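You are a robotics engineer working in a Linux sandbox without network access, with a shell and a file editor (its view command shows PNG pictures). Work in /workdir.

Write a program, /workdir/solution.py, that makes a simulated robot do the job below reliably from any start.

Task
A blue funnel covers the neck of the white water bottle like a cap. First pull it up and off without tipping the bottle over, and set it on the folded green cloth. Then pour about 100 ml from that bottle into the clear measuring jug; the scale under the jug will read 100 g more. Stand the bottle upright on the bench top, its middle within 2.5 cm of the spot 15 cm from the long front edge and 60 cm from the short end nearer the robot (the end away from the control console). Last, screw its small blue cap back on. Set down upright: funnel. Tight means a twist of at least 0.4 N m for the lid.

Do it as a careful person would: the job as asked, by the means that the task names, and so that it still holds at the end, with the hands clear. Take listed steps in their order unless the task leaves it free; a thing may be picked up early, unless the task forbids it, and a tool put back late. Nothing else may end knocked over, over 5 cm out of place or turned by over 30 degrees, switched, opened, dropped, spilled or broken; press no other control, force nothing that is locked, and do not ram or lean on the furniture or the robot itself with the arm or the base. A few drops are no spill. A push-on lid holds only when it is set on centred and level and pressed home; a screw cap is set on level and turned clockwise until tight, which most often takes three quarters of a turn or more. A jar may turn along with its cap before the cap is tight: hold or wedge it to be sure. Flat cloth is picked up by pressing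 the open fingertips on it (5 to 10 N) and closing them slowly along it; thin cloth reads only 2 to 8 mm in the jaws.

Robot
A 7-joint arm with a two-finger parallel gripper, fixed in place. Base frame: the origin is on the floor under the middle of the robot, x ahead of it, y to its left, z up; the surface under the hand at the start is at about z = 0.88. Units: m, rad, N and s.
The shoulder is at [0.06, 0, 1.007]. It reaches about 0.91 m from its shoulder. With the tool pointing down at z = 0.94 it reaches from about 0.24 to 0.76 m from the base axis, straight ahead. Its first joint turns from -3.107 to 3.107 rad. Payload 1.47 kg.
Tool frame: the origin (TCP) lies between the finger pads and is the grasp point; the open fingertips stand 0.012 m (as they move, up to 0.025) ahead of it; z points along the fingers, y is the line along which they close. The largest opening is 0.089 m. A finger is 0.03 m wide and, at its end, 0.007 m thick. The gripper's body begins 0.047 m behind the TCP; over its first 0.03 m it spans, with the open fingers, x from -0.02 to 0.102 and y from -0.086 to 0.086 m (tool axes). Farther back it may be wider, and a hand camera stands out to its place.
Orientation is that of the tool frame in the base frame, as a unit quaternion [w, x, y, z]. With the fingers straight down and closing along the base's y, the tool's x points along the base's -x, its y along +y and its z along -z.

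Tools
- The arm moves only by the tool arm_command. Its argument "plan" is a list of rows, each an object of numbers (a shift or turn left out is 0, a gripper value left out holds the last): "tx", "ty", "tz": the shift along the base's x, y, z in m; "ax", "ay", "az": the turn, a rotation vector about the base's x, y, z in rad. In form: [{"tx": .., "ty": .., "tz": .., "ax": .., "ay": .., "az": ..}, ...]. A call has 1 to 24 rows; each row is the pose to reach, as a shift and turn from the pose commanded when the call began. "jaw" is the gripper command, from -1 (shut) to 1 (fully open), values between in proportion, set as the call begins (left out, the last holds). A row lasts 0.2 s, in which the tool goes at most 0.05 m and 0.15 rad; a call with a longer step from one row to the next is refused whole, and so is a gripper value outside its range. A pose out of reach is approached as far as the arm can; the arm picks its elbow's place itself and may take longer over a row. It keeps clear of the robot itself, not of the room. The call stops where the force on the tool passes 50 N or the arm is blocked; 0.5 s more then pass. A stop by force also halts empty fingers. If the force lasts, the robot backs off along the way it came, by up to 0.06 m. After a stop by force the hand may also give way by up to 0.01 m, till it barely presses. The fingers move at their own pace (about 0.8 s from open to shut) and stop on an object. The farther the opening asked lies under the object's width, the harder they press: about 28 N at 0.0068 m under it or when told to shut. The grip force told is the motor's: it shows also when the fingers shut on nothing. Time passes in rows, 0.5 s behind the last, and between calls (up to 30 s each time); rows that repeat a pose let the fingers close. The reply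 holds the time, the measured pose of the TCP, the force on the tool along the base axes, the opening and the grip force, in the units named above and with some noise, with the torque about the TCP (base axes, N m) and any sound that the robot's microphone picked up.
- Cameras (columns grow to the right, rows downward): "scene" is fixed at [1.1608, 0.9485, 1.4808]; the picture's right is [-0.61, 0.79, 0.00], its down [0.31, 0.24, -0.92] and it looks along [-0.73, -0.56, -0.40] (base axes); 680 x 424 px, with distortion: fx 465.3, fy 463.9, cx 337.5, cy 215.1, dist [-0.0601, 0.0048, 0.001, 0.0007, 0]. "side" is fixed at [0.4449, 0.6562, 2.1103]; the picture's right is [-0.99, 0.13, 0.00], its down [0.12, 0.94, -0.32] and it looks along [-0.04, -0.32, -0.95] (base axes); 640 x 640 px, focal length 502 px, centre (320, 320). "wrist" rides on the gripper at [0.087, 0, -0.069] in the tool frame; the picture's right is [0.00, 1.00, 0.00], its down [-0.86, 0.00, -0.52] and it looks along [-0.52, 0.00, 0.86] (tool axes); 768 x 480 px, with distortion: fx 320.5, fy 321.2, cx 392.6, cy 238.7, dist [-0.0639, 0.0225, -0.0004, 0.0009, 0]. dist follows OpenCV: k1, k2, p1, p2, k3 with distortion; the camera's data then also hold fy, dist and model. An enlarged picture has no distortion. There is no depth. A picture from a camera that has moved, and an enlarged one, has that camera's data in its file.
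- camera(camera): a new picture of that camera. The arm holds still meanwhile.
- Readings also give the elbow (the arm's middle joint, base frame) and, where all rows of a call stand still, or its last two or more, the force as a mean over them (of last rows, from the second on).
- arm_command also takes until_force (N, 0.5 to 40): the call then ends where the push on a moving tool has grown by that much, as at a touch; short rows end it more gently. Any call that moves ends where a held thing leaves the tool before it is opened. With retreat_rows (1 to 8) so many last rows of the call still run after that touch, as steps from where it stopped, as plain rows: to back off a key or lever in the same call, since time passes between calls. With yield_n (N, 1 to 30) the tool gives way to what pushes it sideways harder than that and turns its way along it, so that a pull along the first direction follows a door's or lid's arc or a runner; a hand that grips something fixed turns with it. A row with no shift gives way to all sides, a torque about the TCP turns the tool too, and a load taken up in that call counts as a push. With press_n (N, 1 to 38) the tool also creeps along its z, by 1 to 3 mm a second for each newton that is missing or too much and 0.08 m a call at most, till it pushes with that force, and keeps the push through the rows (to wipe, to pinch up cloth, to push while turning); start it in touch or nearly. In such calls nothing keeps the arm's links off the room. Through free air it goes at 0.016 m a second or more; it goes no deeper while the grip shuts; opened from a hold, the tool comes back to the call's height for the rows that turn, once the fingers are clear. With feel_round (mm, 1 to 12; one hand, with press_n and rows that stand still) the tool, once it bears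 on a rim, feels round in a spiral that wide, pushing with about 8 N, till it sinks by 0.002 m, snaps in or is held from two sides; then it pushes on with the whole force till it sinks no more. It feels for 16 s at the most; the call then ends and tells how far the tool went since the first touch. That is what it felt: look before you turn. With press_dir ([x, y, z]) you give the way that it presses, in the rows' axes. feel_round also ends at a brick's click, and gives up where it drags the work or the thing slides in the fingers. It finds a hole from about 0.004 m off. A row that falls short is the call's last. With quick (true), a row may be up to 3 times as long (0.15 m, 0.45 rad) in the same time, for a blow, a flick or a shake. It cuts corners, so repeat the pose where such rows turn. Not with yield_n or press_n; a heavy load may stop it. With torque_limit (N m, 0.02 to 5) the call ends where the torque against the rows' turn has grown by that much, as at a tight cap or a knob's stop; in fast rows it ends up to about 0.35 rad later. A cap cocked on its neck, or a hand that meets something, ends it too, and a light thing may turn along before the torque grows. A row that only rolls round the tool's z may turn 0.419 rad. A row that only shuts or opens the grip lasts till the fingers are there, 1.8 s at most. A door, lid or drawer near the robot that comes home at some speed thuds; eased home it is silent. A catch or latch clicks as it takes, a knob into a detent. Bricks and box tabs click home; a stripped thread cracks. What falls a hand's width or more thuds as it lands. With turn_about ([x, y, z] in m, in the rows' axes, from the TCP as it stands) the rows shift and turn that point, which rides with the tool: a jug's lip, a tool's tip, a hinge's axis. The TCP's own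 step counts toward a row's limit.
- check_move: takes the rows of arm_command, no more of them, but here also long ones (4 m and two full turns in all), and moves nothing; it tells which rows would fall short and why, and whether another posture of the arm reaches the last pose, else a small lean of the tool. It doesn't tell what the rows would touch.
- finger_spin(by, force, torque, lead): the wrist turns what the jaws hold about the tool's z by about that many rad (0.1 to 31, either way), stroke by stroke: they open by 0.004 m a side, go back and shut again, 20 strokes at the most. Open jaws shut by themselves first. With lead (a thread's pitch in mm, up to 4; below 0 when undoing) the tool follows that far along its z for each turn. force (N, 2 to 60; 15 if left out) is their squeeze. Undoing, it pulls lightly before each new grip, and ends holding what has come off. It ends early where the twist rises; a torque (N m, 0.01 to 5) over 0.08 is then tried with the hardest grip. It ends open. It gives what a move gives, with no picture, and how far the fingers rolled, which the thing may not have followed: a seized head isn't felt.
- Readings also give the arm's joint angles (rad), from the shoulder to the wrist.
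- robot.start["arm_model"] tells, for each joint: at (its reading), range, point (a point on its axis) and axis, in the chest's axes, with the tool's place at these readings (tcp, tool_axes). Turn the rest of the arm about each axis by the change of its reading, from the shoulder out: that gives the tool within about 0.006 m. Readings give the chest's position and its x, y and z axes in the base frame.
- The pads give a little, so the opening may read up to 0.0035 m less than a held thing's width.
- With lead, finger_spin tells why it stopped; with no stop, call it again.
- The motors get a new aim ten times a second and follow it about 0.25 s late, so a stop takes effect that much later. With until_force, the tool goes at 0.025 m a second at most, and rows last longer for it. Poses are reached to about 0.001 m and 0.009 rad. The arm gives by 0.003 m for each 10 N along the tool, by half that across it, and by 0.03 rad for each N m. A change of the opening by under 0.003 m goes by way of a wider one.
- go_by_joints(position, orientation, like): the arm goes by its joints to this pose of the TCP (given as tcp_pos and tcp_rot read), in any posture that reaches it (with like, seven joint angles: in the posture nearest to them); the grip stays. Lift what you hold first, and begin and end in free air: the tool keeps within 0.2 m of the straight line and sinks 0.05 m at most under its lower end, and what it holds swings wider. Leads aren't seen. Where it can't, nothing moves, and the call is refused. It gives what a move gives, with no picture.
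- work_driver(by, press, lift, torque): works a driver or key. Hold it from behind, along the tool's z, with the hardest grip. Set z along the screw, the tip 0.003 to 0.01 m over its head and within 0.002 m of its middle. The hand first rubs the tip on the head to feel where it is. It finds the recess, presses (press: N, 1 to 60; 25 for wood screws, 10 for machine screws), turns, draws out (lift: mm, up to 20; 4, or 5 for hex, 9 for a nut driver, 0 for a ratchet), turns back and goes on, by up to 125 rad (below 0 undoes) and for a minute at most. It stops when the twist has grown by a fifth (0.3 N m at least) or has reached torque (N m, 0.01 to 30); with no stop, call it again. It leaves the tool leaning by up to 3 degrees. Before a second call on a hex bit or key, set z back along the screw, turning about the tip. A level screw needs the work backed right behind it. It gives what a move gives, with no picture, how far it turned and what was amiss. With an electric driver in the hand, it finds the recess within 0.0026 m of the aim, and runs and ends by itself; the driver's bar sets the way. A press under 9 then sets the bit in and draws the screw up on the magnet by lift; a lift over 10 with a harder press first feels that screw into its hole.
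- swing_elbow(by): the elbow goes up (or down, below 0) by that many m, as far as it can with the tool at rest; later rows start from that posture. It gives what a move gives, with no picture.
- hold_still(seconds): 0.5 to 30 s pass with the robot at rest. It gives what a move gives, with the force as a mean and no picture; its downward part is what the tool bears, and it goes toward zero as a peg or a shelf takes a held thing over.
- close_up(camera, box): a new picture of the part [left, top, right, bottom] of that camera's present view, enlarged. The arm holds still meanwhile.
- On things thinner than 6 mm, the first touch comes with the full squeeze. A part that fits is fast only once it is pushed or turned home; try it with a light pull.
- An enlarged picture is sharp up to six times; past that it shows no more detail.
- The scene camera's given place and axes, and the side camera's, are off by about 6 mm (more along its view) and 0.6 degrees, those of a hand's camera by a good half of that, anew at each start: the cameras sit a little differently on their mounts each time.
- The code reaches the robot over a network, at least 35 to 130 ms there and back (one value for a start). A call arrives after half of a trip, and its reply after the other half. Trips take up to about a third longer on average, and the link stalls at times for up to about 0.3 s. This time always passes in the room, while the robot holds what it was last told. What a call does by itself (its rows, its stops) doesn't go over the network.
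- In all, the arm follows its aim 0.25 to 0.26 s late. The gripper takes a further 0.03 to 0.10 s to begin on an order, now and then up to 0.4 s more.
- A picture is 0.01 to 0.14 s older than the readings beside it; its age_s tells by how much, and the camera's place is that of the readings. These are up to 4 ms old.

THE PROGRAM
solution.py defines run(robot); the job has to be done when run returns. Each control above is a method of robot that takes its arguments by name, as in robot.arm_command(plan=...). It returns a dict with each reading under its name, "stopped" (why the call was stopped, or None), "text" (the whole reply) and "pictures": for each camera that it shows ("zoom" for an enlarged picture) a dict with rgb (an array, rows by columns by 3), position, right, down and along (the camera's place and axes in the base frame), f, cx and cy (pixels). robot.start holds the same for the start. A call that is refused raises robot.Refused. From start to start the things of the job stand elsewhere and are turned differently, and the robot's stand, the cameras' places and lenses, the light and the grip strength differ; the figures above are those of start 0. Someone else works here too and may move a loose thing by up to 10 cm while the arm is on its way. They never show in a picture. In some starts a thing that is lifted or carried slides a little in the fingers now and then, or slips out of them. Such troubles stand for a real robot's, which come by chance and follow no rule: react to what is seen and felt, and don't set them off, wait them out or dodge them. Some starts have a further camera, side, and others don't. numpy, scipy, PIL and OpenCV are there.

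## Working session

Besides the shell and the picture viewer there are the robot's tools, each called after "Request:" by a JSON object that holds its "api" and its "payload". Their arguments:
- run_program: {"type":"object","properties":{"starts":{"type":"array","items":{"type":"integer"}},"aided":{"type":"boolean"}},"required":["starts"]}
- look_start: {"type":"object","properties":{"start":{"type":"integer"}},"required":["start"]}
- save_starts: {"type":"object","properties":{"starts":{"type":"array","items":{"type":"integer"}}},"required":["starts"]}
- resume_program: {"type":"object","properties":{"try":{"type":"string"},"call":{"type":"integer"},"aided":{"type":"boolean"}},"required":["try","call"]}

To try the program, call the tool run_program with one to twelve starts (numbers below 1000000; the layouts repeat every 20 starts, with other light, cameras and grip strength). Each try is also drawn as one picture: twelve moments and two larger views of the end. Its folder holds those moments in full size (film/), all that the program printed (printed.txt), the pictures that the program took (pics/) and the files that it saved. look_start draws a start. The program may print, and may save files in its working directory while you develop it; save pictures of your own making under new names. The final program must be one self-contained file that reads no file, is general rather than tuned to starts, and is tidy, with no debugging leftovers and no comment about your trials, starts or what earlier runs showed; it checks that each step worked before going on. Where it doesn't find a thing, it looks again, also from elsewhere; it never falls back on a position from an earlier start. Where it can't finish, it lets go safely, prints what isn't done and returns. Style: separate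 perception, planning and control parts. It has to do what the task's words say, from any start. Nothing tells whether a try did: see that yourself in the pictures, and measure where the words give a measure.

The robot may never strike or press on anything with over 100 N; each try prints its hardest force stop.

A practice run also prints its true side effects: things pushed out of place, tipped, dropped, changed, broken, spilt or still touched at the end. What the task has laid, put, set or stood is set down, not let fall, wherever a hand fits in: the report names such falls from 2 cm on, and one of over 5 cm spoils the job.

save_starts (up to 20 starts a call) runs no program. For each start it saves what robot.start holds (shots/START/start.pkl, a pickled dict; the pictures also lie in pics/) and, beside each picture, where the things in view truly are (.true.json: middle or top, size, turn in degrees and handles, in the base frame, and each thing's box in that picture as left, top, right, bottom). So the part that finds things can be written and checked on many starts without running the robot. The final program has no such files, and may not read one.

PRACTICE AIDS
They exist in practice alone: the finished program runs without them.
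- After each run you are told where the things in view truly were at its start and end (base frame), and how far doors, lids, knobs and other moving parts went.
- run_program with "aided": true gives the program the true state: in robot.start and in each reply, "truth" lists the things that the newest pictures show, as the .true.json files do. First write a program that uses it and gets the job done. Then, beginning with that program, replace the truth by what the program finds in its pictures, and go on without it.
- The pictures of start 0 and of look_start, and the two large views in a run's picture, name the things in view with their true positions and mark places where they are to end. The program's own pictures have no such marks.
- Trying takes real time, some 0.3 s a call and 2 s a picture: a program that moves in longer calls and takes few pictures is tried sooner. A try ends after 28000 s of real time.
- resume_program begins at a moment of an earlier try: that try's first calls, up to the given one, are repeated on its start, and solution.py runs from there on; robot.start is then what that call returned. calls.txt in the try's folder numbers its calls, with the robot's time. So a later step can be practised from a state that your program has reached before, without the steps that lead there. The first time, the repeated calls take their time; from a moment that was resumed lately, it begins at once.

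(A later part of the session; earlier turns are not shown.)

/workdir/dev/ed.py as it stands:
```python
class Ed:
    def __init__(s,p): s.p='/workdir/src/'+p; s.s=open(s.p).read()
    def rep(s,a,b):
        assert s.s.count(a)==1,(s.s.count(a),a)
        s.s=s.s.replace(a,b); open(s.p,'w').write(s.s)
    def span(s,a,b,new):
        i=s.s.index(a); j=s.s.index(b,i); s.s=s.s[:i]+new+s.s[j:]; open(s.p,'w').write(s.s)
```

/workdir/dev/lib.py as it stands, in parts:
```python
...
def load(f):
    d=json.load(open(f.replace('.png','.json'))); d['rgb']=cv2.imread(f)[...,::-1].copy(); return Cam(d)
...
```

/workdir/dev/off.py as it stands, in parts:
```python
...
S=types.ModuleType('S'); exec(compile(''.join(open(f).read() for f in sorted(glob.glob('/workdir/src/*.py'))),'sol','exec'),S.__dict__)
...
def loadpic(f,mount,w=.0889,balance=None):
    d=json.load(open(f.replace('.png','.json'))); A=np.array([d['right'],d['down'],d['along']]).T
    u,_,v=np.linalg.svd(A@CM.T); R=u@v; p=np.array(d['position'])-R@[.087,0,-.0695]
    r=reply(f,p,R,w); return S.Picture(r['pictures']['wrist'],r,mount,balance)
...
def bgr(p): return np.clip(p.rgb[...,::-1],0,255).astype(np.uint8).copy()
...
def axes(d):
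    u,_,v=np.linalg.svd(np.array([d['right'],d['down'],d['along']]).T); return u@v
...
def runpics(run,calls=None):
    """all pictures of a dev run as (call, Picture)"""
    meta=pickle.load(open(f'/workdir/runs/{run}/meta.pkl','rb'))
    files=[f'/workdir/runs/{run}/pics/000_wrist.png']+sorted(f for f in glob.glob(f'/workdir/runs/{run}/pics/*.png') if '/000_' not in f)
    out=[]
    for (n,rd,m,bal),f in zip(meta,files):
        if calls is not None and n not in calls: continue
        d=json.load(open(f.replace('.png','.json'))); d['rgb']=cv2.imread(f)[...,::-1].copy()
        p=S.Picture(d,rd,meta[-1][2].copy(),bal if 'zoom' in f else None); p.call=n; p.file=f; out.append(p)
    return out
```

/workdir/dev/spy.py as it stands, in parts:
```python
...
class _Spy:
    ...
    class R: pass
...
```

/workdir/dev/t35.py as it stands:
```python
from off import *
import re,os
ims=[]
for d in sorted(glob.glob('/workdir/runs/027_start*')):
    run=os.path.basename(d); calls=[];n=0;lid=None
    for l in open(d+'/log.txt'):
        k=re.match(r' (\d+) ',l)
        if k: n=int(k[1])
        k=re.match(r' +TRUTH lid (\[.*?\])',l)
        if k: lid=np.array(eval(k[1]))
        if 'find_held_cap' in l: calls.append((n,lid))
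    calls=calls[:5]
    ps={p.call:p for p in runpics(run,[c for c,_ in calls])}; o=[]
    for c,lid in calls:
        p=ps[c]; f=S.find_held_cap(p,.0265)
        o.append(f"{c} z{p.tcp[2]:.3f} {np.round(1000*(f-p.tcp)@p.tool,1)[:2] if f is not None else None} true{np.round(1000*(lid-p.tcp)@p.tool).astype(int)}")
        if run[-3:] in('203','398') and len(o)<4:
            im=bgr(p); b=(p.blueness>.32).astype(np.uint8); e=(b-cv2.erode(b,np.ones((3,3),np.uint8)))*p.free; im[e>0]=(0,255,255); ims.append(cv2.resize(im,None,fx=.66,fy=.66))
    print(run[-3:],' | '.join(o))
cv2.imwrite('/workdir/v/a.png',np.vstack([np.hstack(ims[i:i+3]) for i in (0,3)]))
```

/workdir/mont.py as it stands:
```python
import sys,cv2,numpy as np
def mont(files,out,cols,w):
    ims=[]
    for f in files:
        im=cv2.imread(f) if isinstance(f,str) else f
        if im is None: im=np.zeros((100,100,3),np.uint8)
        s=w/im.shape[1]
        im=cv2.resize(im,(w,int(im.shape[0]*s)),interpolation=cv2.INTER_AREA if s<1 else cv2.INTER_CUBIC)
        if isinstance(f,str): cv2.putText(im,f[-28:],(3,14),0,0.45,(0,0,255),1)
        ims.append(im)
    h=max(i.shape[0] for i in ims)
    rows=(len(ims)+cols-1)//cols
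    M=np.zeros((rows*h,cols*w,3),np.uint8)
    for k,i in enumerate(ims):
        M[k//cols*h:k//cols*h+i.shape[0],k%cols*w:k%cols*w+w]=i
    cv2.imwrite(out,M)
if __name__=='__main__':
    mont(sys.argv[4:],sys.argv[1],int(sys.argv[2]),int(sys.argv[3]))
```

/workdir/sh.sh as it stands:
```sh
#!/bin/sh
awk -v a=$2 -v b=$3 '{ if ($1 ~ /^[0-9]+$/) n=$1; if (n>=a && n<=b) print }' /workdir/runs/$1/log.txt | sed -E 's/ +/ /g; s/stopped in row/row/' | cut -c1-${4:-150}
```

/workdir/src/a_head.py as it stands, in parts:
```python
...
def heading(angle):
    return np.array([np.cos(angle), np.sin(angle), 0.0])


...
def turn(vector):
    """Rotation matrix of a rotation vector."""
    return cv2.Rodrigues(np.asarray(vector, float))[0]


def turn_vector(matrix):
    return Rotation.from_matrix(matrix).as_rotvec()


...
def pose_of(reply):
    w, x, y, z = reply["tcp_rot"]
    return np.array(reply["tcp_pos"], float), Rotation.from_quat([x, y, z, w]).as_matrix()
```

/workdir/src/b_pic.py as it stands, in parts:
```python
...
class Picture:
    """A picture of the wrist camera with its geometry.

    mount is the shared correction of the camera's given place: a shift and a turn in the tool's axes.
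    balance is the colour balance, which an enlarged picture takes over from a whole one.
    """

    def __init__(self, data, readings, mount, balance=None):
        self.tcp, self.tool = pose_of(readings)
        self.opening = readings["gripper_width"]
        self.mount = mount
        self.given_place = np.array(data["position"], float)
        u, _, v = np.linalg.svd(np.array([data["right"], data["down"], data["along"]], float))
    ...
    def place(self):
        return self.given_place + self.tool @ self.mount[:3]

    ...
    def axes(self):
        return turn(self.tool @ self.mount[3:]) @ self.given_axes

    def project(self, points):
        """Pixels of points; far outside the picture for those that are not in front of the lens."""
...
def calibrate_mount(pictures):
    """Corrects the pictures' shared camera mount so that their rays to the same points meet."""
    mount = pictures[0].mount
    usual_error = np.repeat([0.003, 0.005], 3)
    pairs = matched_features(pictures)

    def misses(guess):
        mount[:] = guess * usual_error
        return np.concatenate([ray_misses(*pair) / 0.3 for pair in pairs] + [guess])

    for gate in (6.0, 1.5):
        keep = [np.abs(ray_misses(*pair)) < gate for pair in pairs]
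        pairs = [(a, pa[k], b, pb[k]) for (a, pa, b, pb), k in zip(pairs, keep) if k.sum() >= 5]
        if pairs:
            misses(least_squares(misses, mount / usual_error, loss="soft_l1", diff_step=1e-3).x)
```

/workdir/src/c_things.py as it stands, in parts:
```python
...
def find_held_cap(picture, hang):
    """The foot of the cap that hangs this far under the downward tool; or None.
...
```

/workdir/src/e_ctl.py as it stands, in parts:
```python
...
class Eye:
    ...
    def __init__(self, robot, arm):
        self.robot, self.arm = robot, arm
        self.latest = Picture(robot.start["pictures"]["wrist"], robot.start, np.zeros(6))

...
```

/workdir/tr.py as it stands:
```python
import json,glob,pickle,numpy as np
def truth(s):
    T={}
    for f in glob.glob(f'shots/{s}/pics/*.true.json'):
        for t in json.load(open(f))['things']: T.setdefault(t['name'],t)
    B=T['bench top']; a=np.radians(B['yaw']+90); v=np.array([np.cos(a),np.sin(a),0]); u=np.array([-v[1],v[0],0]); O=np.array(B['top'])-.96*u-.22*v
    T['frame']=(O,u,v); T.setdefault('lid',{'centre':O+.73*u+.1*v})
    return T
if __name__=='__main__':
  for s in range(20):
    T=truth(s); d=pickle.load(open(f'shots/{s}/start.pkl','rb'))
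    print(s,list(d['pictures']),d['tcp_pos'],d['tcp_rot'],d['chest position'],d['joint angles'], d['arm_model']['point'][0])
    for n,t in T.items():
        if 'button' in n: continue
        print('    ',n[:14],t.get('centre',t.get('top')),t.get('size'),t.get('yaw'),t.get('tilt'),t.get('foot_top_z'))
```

View /workdir/v/a.png

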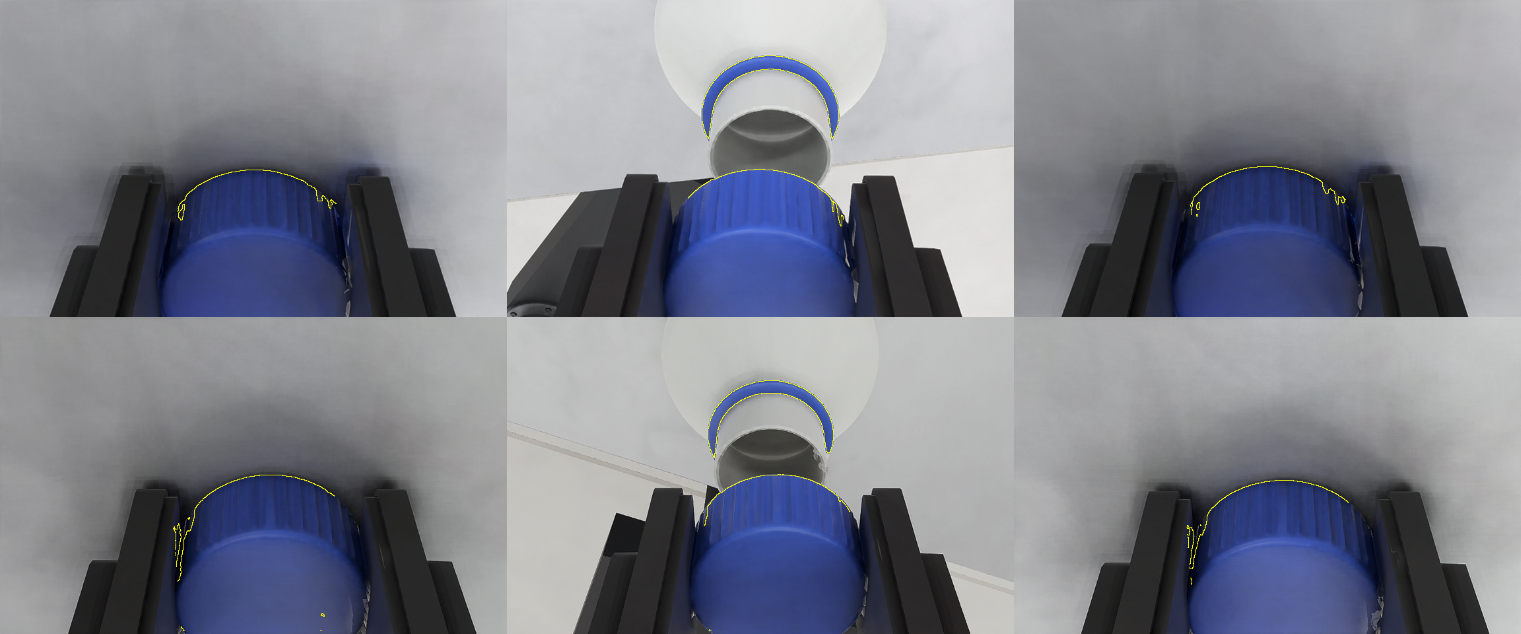

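```bash
cd /workdir/dev; cat > t36.py <<'E'
from off import *
import os
for d in sorted(glob.glob('/workdir/runs/027_start*'))[:12]:
    meta=pickle.load(open(d+'/meta.pkl','rb'))
    files=[d+'/pics/000_wrist.png']+sorted(f for f in glob.glob(d+'/pics/*.png') if '/000_' not in f)
    A=[];b=[];RR=[]
    for (n,rd,m,bal),f in zip(meta,files):
        j=json.load(open(f.replace('.png','.json'))); p,R=S.pose_of(rd)
        A.append(np.hstack([R,np.eye(3)])); b.append(np.array(j['position'])-p)
        if 'wrist' in f: RR.append((R,axes(j)))
    A=np.vstack(A);b=np.concatenate(b); x=np.linalg.lstsq(A,b,rcond=None)[0]; r=b-A@x
    x0=np.linalg.lstsq(A[:,:3],b,rcond=None)[0]
    Rm=RR[0][0].T@RR[0][1]; ang=np.array([S.turn_vector(Rm.T@R.T@C) for R,C in RR])
    print(d[-3:],np.round(1000*x,1),'res',round(1000*r.std(),2),'tool only',round(1000*(b-A[:,:3]@x0).std(),2),'ang sd',np.round(np.degrees(ang.std(0)),2),'mount',np.round(meta[-1][2]*1000,1))
E
python3 t36.py
```

```text
115 [ 86.7   0.  -69.4   0.6   1.7   0.3] res 0.19 tool only 0.7 ang sd [0.08 0.08 0.05] mount [-2.7  4.1  7.5 -1.8 -5.5 -3.7]
203 [ 86.7   0.  -69.3  -1.7   0.5   0.3] res 0.17 tool only 0.82 ang sd [0.06 0.04 0.04] mount [-3.4  1.6  6.5  7.3 -5.2 -3.3]
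221 [ 86.7  -0.  -69.3  -1.1  -0.8   0.3] res 0.16 tool only 0.43 ang sd [0.05 0.06 0.05] mount [-1.2  0.4 -3.  -2.6 -2.   0. ]
242 [ 86.7  -0.  -69.3   0.3   1.8   0.3] res 0.19 tool only 0.65 ang sd [0.05 0.05 0.04] mount [-2.4  1.4  4.9 -2.9 -4.8  3.7]
264 [ 86.6  -0.  -69.3  -1.1   1.    0.3] res 0.19 tool only 0.72 ang sd [0.12 0.12 0.06] mount [ 2.5  1.9 -4.4 -2.1  4.5 -4.5]
285 [ 86.5  -0.  -69.   -0.9   1.7   0.3] res 0.16 tool only 0.87 ang sd [0.04 0.06 0.05] mount [ 4.   2.  -7.2  5.4  6.4 -3.3]
306 [ 86.7  -0.  -69.3  -1.1  -1.6   0.3] res 0.15 tool only 0.71 ang sd [0.07 0.08 0.06] mount [-3.5 -0.8  7.3  1.   7.3 -1.2]
327 [ 86.7  -0.  -69.3   1.4   0.8   0.3] res 0.17 tool only 0.54 ang sd [0.08 0.09 0.05] mount [-0.8  0.4 -1.7 -5.5  3.5 -1.3]
349 [ 86.7  -0.  -69.3  -1.5   1.2   0.3] res 0.18 tool only 0.92 ang sd [0.05 0.06 0.05] mount [ 0.8 -1.7 -3.1  1.9 -4.6  3.7]
372 [ 86.7   0.  -69.3   0.5   1.3   0.2] res 0.22 tool only 0.58 ang sd [0.05 0.05 0.04] mount [-2.9  0.   4.1 -2.  -5.1 -8.9]
398 [ 86.7  -0.  -69.3   1.1   1.5   0.4] res 0.16 tool only 0.61 ang sd [0.05 0.07 0.05] mount [ 2.5 -0.5 -3.3 -2.2 -7.4 -2.5]
419 [ 86.7   0.  -69.2  -1.3   0.2   0.3] res 0.18 tool only 0.57 ang sd [0.05 0.05 0.05] mount [-3.5 -0.5  9.3  0.9 -0.3 -0.7]
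```

```bash
cd /workdir/dev; python3 - <<'E'
from ed import Ed
e=Ed('b_pic.py')
e.rep('''    mount is the shared correction of the camera's given place: a shift and a turn in the tool's axes.
''','''    mount is the shared correction of the camera's given place: a shift and a turn in the tool's axes, and a shift in
    the base's.
''')
e.rep("return self.given_place + self.tool @ self.mount[:3]","return self.given_place + self.tool @ self.mount[:3] + self.mount[6:]")
e.rep("turn(self.tool @ self.mount[3:]) @","turn(self.tool @ self.mount[3:6]) @")
e.rep('''    """Corrects the pictures' shared camera mount so that their rays to the same points meet."""
    mount = pictures[0].mount
''','''    """Corrects the shared mount so that the camera rides rigidly on the tool, and rays to the same points meet."""
    mount, base_shift = np.split(pictures[0].mount, [6])
    base_shift[:] = np.linalg.lstsq(np.vstack([np.hstack([p.tool, np.eye(3)]) for p in pictures]),
                                    np.concatenate([p.tcp - p.given_place for p in pictures]), rcond=0.02)[0][3:]
''')
e=Ed('e_ctl.py'); e.rep("robot.start, np.zeros(6))","robot.start, np.zeros(9))")
s=open('off.py').read()
s=s.replace("    out=[]\n    for (n,rd,m,bal)","""    out=[]; M=meta[-1][2].copy()
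    if len(M)==6:
        A=[];b=[]
        for (n,rd,m,bal),f in list(zip(meta,files))[:7]:
            p,R=S.pose_of(rd); A.append(np.hstack([R,np.eye(3)])); b.append(p-json.load(open(f.replace('.png','.json')))['position'])
        M=np.r_[M,np.linalg.lstsq(np.vstack(A),np.concatenate(b),rcond=.02)[0][3:]]
    for (n,rd,m,bal)""").replace("S.Picture(d,rd,meta[-1][2].copy(),","S.Picture(d,rd,M,")
open('off.py','w').write(s)
s=open('t35.py').read()
s=s.replace("    calls=calls[:5]\n","").replace("""f"{c} z{p.tcp[2]:.3f} {np.round(1000*(f-p.tcp)@p.tool,1)[:2] if f is not None else None} true{np.round(1000*(lid-p.tcp)@p.tool).astype(int)}\"""","""("\\n   " if p.tcp[2]<1 else "")+f"{'S' if 1<p.tcp[2]<1.1 else ''}{np.round(1000*(f-p.tcp)@p.tool,1)[:2] if f is not None else None}{np.round(1000*(lid-p.tcp)@p.tool).astype(int)[2]}\"""").replace("' | '.join(o))","np.round(p.mount[6:]*1000,1),' '.join(o))")
open('t35.py','w').write(s)
E
python3 t35.py
```

```text
115 [-0.7 -1.9  0.2] 
   [2.2 0.2]19 [1.9 1.4]18 S[3.1 1.3]18 
   [1.1 0. ]19 [1.3 1.3]19 S[2.4 1.2]18 
   [0.3 0.4]18 [0.1 0.6]18 
   [ 0.6 -0. ]18 [0.3 0.7]18 
   [0.7 0.3]18 [0.7 1.1]18 S[2.2 2.3]18
203 [ 1.8 -0.4 -0.2] 
   [-3.5  0.5]18 [-3.3 -0.2]17 
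   [-2.9  0.7]18 [ 5.  -5.6]8 
   [-2.9  1. ]19 [-2.7 -0.5]18 
   [-3.4  1.2]18 [-2.8 -0.1]19 
   [-1.4  0.8]19 [-5.2  0.2]14 
   [-3.4  0.8]18 [-3.4 -0.2]17
221 [ 1.1  0.8 -0.2] 
   [0.  0.4]19 [-0.4  0.8]19 
   [0.1 0.5]19 [-0.1  1.2]18 S[0.9 1.4]19
242 [-0.3 -1.8 -0.2] 
   [-1.3 -1.5]18 [-0.8 -0. ]18 S[ 0.5 -1.1]18
264 [ 1.1 -1.  -0.2] 
   [-4.3  1. ]19 [-6.4  0.6]16 
   [-4.3  1.5]19 [-4.4  0.6]18 [-4.1  0.6]18 S[-3.  -0.1]18
285 [ 1.  -1.7 -0.2] 
   [-3.4  0. ]19 [-3.1  0.5]18 S[-2.   0.4]18
306 [ 1.3  1.7 -0.7] 
   [-2.7  2.1]18 [-2.7  1.5]17 
   [-3.5  2.2]18 [-5.9  1.5]14 
   [-3.4  2.1]18 [-3.   1.5]18 S[-1.7  1.3]18
327 [-1.4 -0.8 -0.3] 
   [ 0.2 -0.1]18 [0.1 0.6]18 S[1.4 0.1]18 
   [-0.4 -0. ]18 [0.3 0.6]19 S[ 0.9 -0.4]18 
   [-0.1  0. ]18 [-2.8  0.5]14 [-2.9  0.5]15 [-2.9  0.3]15 S[0.9 2.6]11 
   [0.4 0.1]18 [0.5 0.7]18 S[ 1.4 -0.7]18 
   [0.4 0.1]18 [0.2 0.4]18 S[ 1.2 -0.1]18 
   [0.4 0.1]18 [0.5 0.4]19 S[1.7 0.1]18
349 [ 1.5 -1.1 -0.5] 
   [-3.2  0.8]18 [-2.2  1.1]18 S[-1.6  1.1]18
372 [-0.4 -1.3 -0.5] 
   [-3.6  0.9]18 [-3.9  1.2]19 S[-3.1  1.4]18
398 [-1.  -1.4 -0.5] 
   [0.  1.9]18 [-0.3  1.6]18 
   [-0.5  1.7]18 [-0.5  1.5]17 
   [0.1 1.7]18 [0.  1.5]18 
   [0.3 1.9]20 [0.6 2.3]20 S[1.9 2.1]19 
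   [1.2 1.8]20 [1.5 1.6]19 
   [0.7 1.6]18 [0.6 1.8]18 S[2.1 2.3]17
419 [ 1.4 -0.2 -0.3] 
   [-1.8  1.4]18 [-1.  1.]19 S[0.1 1.6]19
```

```bash
cd /workdir; grep -n "find_held_cap" -B1 runs/027_start327/log.txt | grep close_up | awk '{print $2}' | tr '\n' ' '; ./sh.sh 027_start327 236 285 | grep -E "until|TRUTH lid|held_cap|!!" | cut -c1-135 | tail -24; cat > dev/t37.py <<'E'
from off import *
import re
ims=[]
for run,idx in (('027_start327',(6,9,10,2)),('027_start203',(3,)),('027_start349',(2,))):
    calls=[]
    for l in open(f'/workdir/runs/{run}/log.txt'):
        k=re.match(r' (\d+) ',l)
        if k: n=int(k[1])
        if 'find_held_cap' in l: calls.append(n)
    for i in idx:
        p=runpics(run,[calls[i]])[0]; f=S.find_held_cap(p,.0265)
        im=bgr(p); b=(p.blueness>.32).astype(np.uint8); e=(b-cv2.erode(b,np.ones((3,3),np.uint8)))*p.free; im[e>0]=(0,255,255)
        if f is not None:
            for a in np.arange(0,6.3,.1): x=p.project(f+.017*S.heading(a)); cv2.circle(im,(int(x[0]),int(x[1])),2,(0,0,255),-1)
        ims.append(cv2.resize(im,None,fx=.66,fy=.66))
cv2.imwrite('/workdir/v/a.png',np.vstack([np.hstack(ims[i:i+3]) for i in (0,3)]))
E
cd dev; python3 t37.py
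```

```text
159 162 167 199 202 205 242 259 275 282 315 318 323 356 359 365 397 400 404  268 arm_c 11 {'until_force': 3.0} 429.0 row 7: the force on the tool changed [0.4161, 0.3329, 1.0903] F [-0.8, -1.0, 0.9] T [-0.03, 0.
 TRUTH lid [0.417, 0.333, 1.076] yaw -163.0 tilt 0
 TRUTH lid [0.417, 0.333, 1.083] yaw -163.0 tilt 0
 TRUTH lid [0.419, 0.333, 1.083] yaw -163.0 tilt 1
 271 arm_c 11 {'until_force': 3.0} 433.0 row 7: the force on the tool changed [0.4188, 0.3329, 1.0904] F [0.5, 0.0, 0.8] T [-0.02, 0.01
 TRUTH lid [0.419, 0.333, 1.076] yaw -163.0 tilt 1
 TRUTH lid [0.419, 0.333, 1.082] yaw -163.0 tilt 1
 TRUTH lid [0.419, 0.333, 1.105] yaw -163.0 tilt 1
 TRUTH lid [0.419, 0.332, 1.105] yaw -163.0 tilt 0
 > find_held_cap [0.4174 0.3298 1.0933]
 TRUTH lid [0.417, 0.335, 1.082] yaw -163.0 tilt 1
 TRUTH lid [0.418, 0.335, 1.082] yaw -164.0 tilt 0
 278 arm_c 11 {'until_force': 3.0} 441.1 row 6: the force on the tool changed [0.4177, 0.3342, 1.0904] F [-0.3, 0.7, 1.3] T [0.0, 0.01,
 TRUTH lid [0.418, 0.335, 1.076] yaw -164.0 tilt 0
 TRUTH lid [0.419, 0.335, 1.083] yaw -164.0 tilt 0
 TRUTH lid [0.418, 0.332, 1.083] yaw -163.0 tilt 0
 281 arm_c 11 {'until_force': 3.0} 445.5 row 9: the force on the tool changed [0.4171, 0.3324, 1.0866] F [0.4, -0.1, 0.7] T [-0.01, 0.0
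 TRUTH lid [0.418, 0.333, 1.076] yaw -163.0 tilt 0
 > find_held_cap [0.4214 0.332 1.0604]
!! set_cap_on the cap has slid in the fingers
 TRUTH lid [0.291, 0.392, 1.096] yaw -57.0 tilt 1
 TRUTH lid [0.292, 0.392, 0.946] yaw -57.0 tilt 1
 285 arm_c 24 {'until_force': 3.0} 458.4 [0.293, 0.3906, 0.9091] F [0.3, -0.1, 0.1] T [-0.01, -0.02, 0.0] lean [ 0.3 -0.2] w 0.0327 q [
 TRUTH lid [0.292, 0.391, 0.899] yaw -57.0 tilt 1
```

View /workdir/v/a.png

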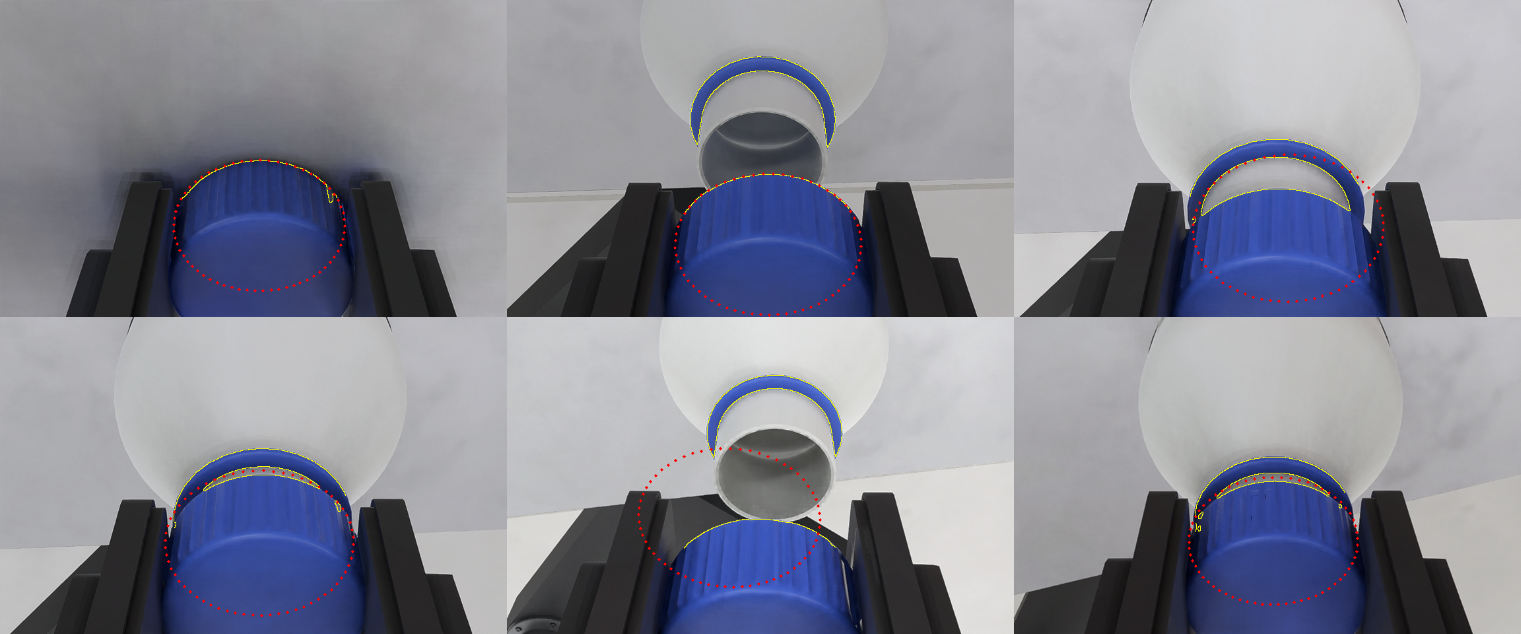

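```bash
cd /workdir && ls && wc -l src/*.py && cat build.sh && cat src/a_head.py src/b_pic.py
```

```text
__pycache__
build.sh
dev
kin0.py
mont.py
pics
runs
sh.sh
shots
solution.py
src
start0
tr.py
v
x.sh
  138 src/a_head.py
  167 src/b_pic.py
  371 src/c_things.py
  338 src/d_plan.py
  174 src/e_ctl.py
  527 src/f_job.py
 1715 total
#!/bin/sh
# ./build.sh dev -> with logging wrapper; ./build.sh -> final
cd /workdir; cat src/*.py > solution.py; [ "$1" = dev ] && cat dev/spy.py >> solution.py; python3 -m py_compile solution.py && wc -l solution.py
"""Uncap a bottle (funnel to the cloth), pour 100 g into the jug, stand the bottle on its spot, screw the cap on.

Parts: known sizes, geometry, perception (wrist camera only), planning, control, and the job's steps.
Units are m, rad, N and s in the base frame; masses are in g.
"""
import copy
from dataclasses import dataclass
from functools import cached_property
from itertools import islice, product

import cv2
import numpy as np
from scipy.optimize import least_squares
from scipy.spatial.transform import Rotation

# ======================================================================================
# Known sizes
# ======================================================================================

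BENCH_Z = 0.88
SPOT_FROM_END, SPOT_FROM_FRONT = 0.60, 0.15
POUR_GRAMS = 100.0
TIGHT_TORQUE = 0.4

BOTTLE_RADIUS, BOTTLE_HEIGHT, NECK_RADIUS = 0.036, 0.188, 0.0138
RING_RADIUS, RING_TUBE, RING_HEIGHT = 0.0170, 0.0016, 0.171
FUNNEL_RADIUS, FUNNEL_HEIGHT, FUNNEL_SEAT = 0.0575, 0.125, 0.127
CAP_RADIUS, CAP_HEIGHT, CAPPED_HEIGHT, THREAD_PITCH = 0.017, 0.016, 0.192, 0.004
CLOTH_SIDE, CLOTH_HEIGHT = 0.165, 0.02
SCALE_HEIGHT, DISPLAY_SIZE, DISPLAY_TO_PLATE = 0.018, (0.062, 0.026), 0.086
JUG_RADIUS, JUG_FOOT_RADIUS, JUG_HEIGHT = 0.059, 0.051, 0.145

# Round things as (height over their foot, radius).
FUNNEL_PROFILE = [(0.003, FUNNEL_RADIUS), (0.005, FUNNEL_RADIUS), (0.072, 0.008), (FUNNEL_HEIGHT, 0.005)]
CAP_PROFILE = [(0.0, CAP_RADIUS), (CAP_HEIGHT, CAP_RADIUS)]
CAPPED_PROFILE = [(0.0, CAP_RADIUS), (CAPPED_HEIGHT - RING_HEIGHT, CAP_RADIUS)]
JUG_PROFILE = [(0.0, JUG_FOOT_RADIUS), (JUG_HEIGHT, JUG_RADIUS)]
BOTTLE_PROFILE = [(0.0, BOTTLE_RADIUS), (0.125, BOTTLE_RADIUS), (0.168, RING_RADIUS), (BOTTLE_HEIGHT, RING_RADIUS)]

# The display's digits 0 to 9: 13 rows of 9 shades of ink each, DIGIT_PITCH apart.
DIGIT_PITCH, DIGIT_ADVANCE = 0.00125, 0.011
DIGIT_PATTERNS = """
111222101118cdc81017dc9bd701cd404db13dd202cd34ec101cd45ec101cd55ec212ce44ed212dd32de514ec118fd9de8012aefe910111343100
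111221100114aca10028cddb1003c87db1002416db1001116eb1001116eb1001116eb1001116eb1001116eb100288bfd8733eeeeedd4132222221
11122100013bded8202cfcbde915ed316ec2133115ed111112cfa01013bfc20014cfc30004dea20002cf9100006eebaaaa27deeeeed3122222220
101121000129ccb8202becacda14cc314dc3122113dc211146bd81111aee92111146aeb2122112ce66dc212ce63dfc9bed315ceeec51111343211
11100111011005bb601102bdd701118dbd70115d89e7012cc29e7119e519e715ea219e81afdccdeda8bbbbdeda11111ae81111119e71111112221
1121111101adcccca11cea988711de4000002de4342002efdeec603eeb8bed3133102ce7111001be84ba213de63dfb8cfd205ceeec40001343100
111121000116cdc92016ddacd912cd6138614dc2121005ec8cca306eec9bdb26ed313dd45ed211ce53ee413de419fc8bfc2129eeec41111343110
0111111104bbbbbba43aaaaabc4011115ca111112bc4011118d9101113dd3111119ea111112de5110115fd2110118fc1100119ea1000112220000
000121000028bbb8301ac969ca13cc313bb33cd413cc317db7ac7114bdddb413ce636dc36ec212be76fd212ce74ef959ed315ceeed61112343211
000111000028bbb7101adb8bc704dc414cb25ec212bc45ed313cd63cea6add615deebcd6113443ce4279315ed22cfc9df8114cffe921112443111
"""


class Trouble(Exception):
    """A step cannot be finished."""


# ======================================================================================
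# Geometry
# ======================================================================================

UP = np.array([0.0, 0.0, 1.0])
rad = np.radians
norm = np.linalg.norm


def unit(vectors):
    return vectors / (norm(vectors, axis=-1, keepdims=True) + 1e-12)


def heading(angle):
    return np.array([np.cos(angle), np.sin(angle), 0.0])


def bearing(vector):
    return float(np.arctan2(vector[1], vector[0]))


def wrap(angle):
    return (angle + np.pi) % (2 * np.pi) - np.pi


def around(angle, *degrees):
    return [angle + rad(offset) for offset in degrees]


def at_height(point, z):
    return np.array([point[0], point[1], z])


def apart(a, b):
    """Distance between two points as seen from above."""
    return float(np.hypot(a[0] - b[0], a[1] - b[1]))


def turn(vector):
    """Rotation matrix of a rotation vector."""
    return cv2.Rodrigues(np.asarray(vector, float))[0]


def turn_vector(matrix):
    return Rotation.from_matrix(matrix).as_rotvec()


def tool_axes(azimuth, pitch):
    """The tool pointing along an azimuth and pitched below the level, with its camera on top."""
    z = heading(azimuth) * np.cos(pitch) - UP * np.sin(pitch)
    x = heading(azimuth) * np.sin(pitch) + UP * np.cos(pitch)
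    return np.column_stack([x, np.cross(z, x), z])


def shifted(pose, by):
    return pose[0] + by, pose[1]


def backed(pose, distance):
    """The pose drawn back along the fingers."""
    return shifted(pose, -distance * pose[1][:, 2])


def rolled(pose, angle):
    return pose[0], pose[1] @ turn(UP * angle)


def steps_between(start, end, step, angle):
    """Poses on the straight way to end, at most step and angle apart."""
    shift, rotation = end[0] - start[0], turn_vector(end[1] @ start[1].T)
    count = int(max(1, np.ceil(norm(shift) / step), np.ceil(norm(rotation) / angle)))
    return [(start[0] + shift * i / count, turn(rotation * i / count) @ start[1]) for i in range(1, count + 1)]


def pose_of(reply):
    w, x, y, z = reply["tcp_rot"]
    return np.array(reply["tcp_pos"], float), Rotation.from_quat([x, y, z, w]).as_matrix()


# ======================================================================================
# Perception: pictures and the camera's mount
# ======================================================================================

class Picture:
    """A picture of the wrist camera with its geometry.

    mount is the shared correction of the camera's given place: a shift and a turn in the tool's axes, and a shift in
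    the base's.
    balance is the colour balance, which an enlarged picture takes over from a whole one.
    """

    def __init__(self, data, readings, mount, balance=None):
        self.tcp, self.tool = pose_of(readings)
        self.opening = readings["gripper_width"]
        self.mount = mount
        self.given_place = np.array(data["position"], float)
        u, _, v = np.linalg.svd(np.array([data["right"], data["down"], data["along"]], float))
        self.given_axes = (u @ v).T
        self.focal = np.array([data["f"], data.get("fy", data["f"])], float)
        self.middle = np.array([data["cx"], data["cy"]], float)
        self.distortion = np.array(data.get("dist", np.zeros(5)), float)
        self.size = np.array(data["rgb"].shape[1::-1])
        self.free = self._beside_hand()
        rgb = data["rgb"].astype(np.float32)
        self.balance = self._grey_balance(rgb) if balance is None else balance
        self.rgb = rgb * self.balance
        self.grey = self.rgb.mean(2)

    @property
    def place(self):
        return self.given_place + self.tool @ self.mount[:3] + self.mount[6:]

    @property
    def axes(self):
        return turn(self.tool @ self.mount[3:6]) @ self.given_axes

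    def project(self, points):
        """Pixels of points; far outside the picture for those that are not in front of the lens."""
        local = (np.asarray(points, float) - self.place) @ self.axes
        depth = np.maximum(local[..., 2], 1e-6)
        x, y = np.clip(local[..., 0] / depth, -3, 3), np.clip(local[..., 1] / depth, -3, 3)
        k1, k2, p1, p2, k3 = self.distortion
        r2 = x * x + y * y
        radial = 1 + r2 * (k1 + r2 * (k2 + r2 * k3))
        bent = np.stack([x * radial + 2 * p1 * x * y + p2 * (r2 + 2 * x * x),
                         y * radial + 2 * p2 * x * y + p1 * (r2 + 2 * y * y)], -1)
        return bent * self.focal + self.middle

    def rays(self, pixels):
        matrix = np.array([[self.focal[0], 0, self.middle[0]], [0, self.focal[1], self.middle[1]], [0, 0, 1]])
        flat = cv2.undistortPoints(np.array(pixels, float).reshape(-1, 1, 2), matrix, self.distortion)[:, 0]
        rays = np.c_[flat, np.ones(len(flat))] @ self.axes.T
        return rays / norm(rays, axis=1)[:, None]

    def on_level(self, pixels, z):
        rays = self.rays(pixels)
        return self.place + rays * ((z - self.place[2]) / np.minimum(rays[:, 2], -1e-3))[:, None]

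    def sample(self, image, points):
        """The values of an image of this picture at a grid of points (rows by columns by 3)."""
        pixels = self.project(points).astype(np.float32)
        return cv2.remap(image.astype(np.float32), pixels[..., 0], pixels[..., 1], cv2.INTER_LINEAR)

    def sees(self, points):
        return self.sample(self.free, points) > 0.99

    @cached_property
    def blueness(self):
        r, g, b = cv2.split(cv2.GaussianBlur(self.rgb, (0, 0), 0.7))
        return np.minimum(b - r, (b - g) / 0.6) / (b + 25)

    @cached_property
    def blue(self):
        return (self.blueness > 0.2).astype(np.uint8)

    @cached_property
    def green(self):
        r, g, b = cv2.split(cv2.GaussianBlur(self.rgb, (0, 0), 0.7))
        return (g - np.maximum(r, b) > 0.15 * (g + 25)).astype(np.uint8)

    def hiding(self, profile, foot, up):
        """This picture with a round thing, such as a held one, masked out."""
        across = np.cross(up, self.tool[:, 1])
        circle = np.array([np.cos(a) * across + np.sin(a) * self.tool[:, 1] for a in rad(np.arange(0, 360, 15))])
        heights, radii = np.array(profile).T
        levels = np.union1d(heights, np.linspace(heights[0], heights[-1], 12))
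        rims = [self.project(foot + h * up + (np.interp(h, heights, radii) + 0.002) * circle) for h in levels]
        other = copy.copy(self)
        other.free = self.free.copy()
        for lower, upper in zip(rims, rims[1:]):
            cv2.fillConvexPoly(other.free, cv2.convexHull(np.round(np.vstack([lower, upper])).astype(np.int32)), 0)
        return other

    def as_from(self, pose):
        """This picture's geometry with the tool at another pose."""
        other = copy.copy(self)
        other.tcp, other.tool = pose
        other.given_place = other.tcp + other.tool @ self.tool.T @ (self.given_place - self.tcp)
        other.given_axes = other.tool @ self.tool.T @ self.given_axes
        return other

    def _beside_hand(self):
        """Mask of the pixels that the gripper does not cover."""
        half = self.opening / 2
        tip = 0.027 - 0.28 * half
        boxes = [((-0.03, 0.034), (-0.06, 0.06), (-0.056, -0.047))]
        for side in (-1, 1):
            for out, front, back in ((0.009, 0.0, 0.025), (0.014, 0.02, 0.07), (0.024, 0.058, 0.075)):
                boxes.append(((-0.017, 0.017), (side * (half - 0.002), side * (half + out)), (tip - back, tip - front)))
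        free = np.ones(self.size[::-1], np.uint8)
        for box in boxes:
            corners = np.stack(np.meshgrid(*box), -1).reshape(-1, 3)
            pixels = self.project(self.tcp + corners @ self.tool.T)
            cv2.fillConvexPoly(free, cv2.convexHull(np.round(pixels).astype(np.int32)), 0)
        return cv2.erode(free, np.ones((9, 9), np.uint8), borderValue=0)

    def _grey_balance(self, rgb):
        """Gains that make the pale, colourless surfaces come out at the same neutral grey in any light."""
        pixels = rgb[self.free > 0][::7]
        brightness = pixels.mean(1)
        pale = (np.ptp(pixels, axis=1) < 0.25 * brightness) & (brightness >= np.median(brightness))
        return (190 / np.median(pixels[pale] if pale.sum() > 50 else pixels, axis=0)).astype(np.float32)


def matched_features(pictures):
    """Pairs of pictures with the pixels at which both show the same points."""
    sift = cv2.SIFT_create(1500, contrastThreshold=0.02)
    found = [sift.detectAndCompute(np.clip(p.grey, 0, 255).astype(np.uint8), p.free) for p in pictures]
    pairs = []
    for i, (keys_a, marks_a) in enumerate(found):
        for j, (keys_b, marks_b) in enumerate(found[:i]):
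            if min(len(keys_a), len(keys_b)) < 10 or norm(pictures[i].place - pictures[j].place) < 0.05:
                continue
            matches = [m for m, n in cv2.BFMatcher().knnMatch(marks_a, marks_b, k=2) if m.distance < 0.75 * n.distance]
            if matches:
                pairs.append((pictures[i], np.array([keys_a[m.queryIdx].pt for m in matches]) - 0.25,
                              pictures[j], np.array([keys_b[m.trainIdx].pt for m in matches]) - 0.25))
    return pairs


def ray_misses(a, pixels_a, b, pixels_b):
    """By how many pixels the rays of matched points pass each other."""
    rays_a, rays_b, base = a.rays(pixels_a), b.rays(pixels_b), b.place - a.place
    spread = np.hypot(norm(np.cross(base, rays_a), axis=1), norm(np.cross(base, rays_b), axis=1))
    return np.cross(rays_a, rays_b) @ base / spread * a.focal[0]


def calibrate_mount(pictures):
    """Corrects the shared mount so that the camera rides rigidly on the tool, and rays to the same points meet."""
    mount, base_shift = np.split(pictures[0].mount, [6])
    base_shift[:] = np.linalg.lstsq(np.vstack([np.hstack([p.tool, np.eye(3)]) for p in pictures]),
                                    np.concatenate([p.tcp - p.given_place for p in pictures]), rcond=0.02)[0][3:]
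    usual_error = np.repeat([0.003, 0.005], 3)
    pairs = matched_features(pictures)

    def misses(guess):
        mount[:] = guess * usual_error
        return np.concatenate([ray_misses(*pair) / 0.3 for pair in pairs] + [guess])

    for gate in (6.0, 1.5):
        keep = [np.abs(ray_misses(*pair)) < gate for pair in pairs]
        pairs = [(a, pa[k], b, pb[k]) for (a, pa, b, pb), k in zip(pairs, keep) if k.sum() >= 5]
        if pairs:
            misses(least_squares(misses, mount / usual_error, loss="soft_l1", diff_step=1e-3).x)
```

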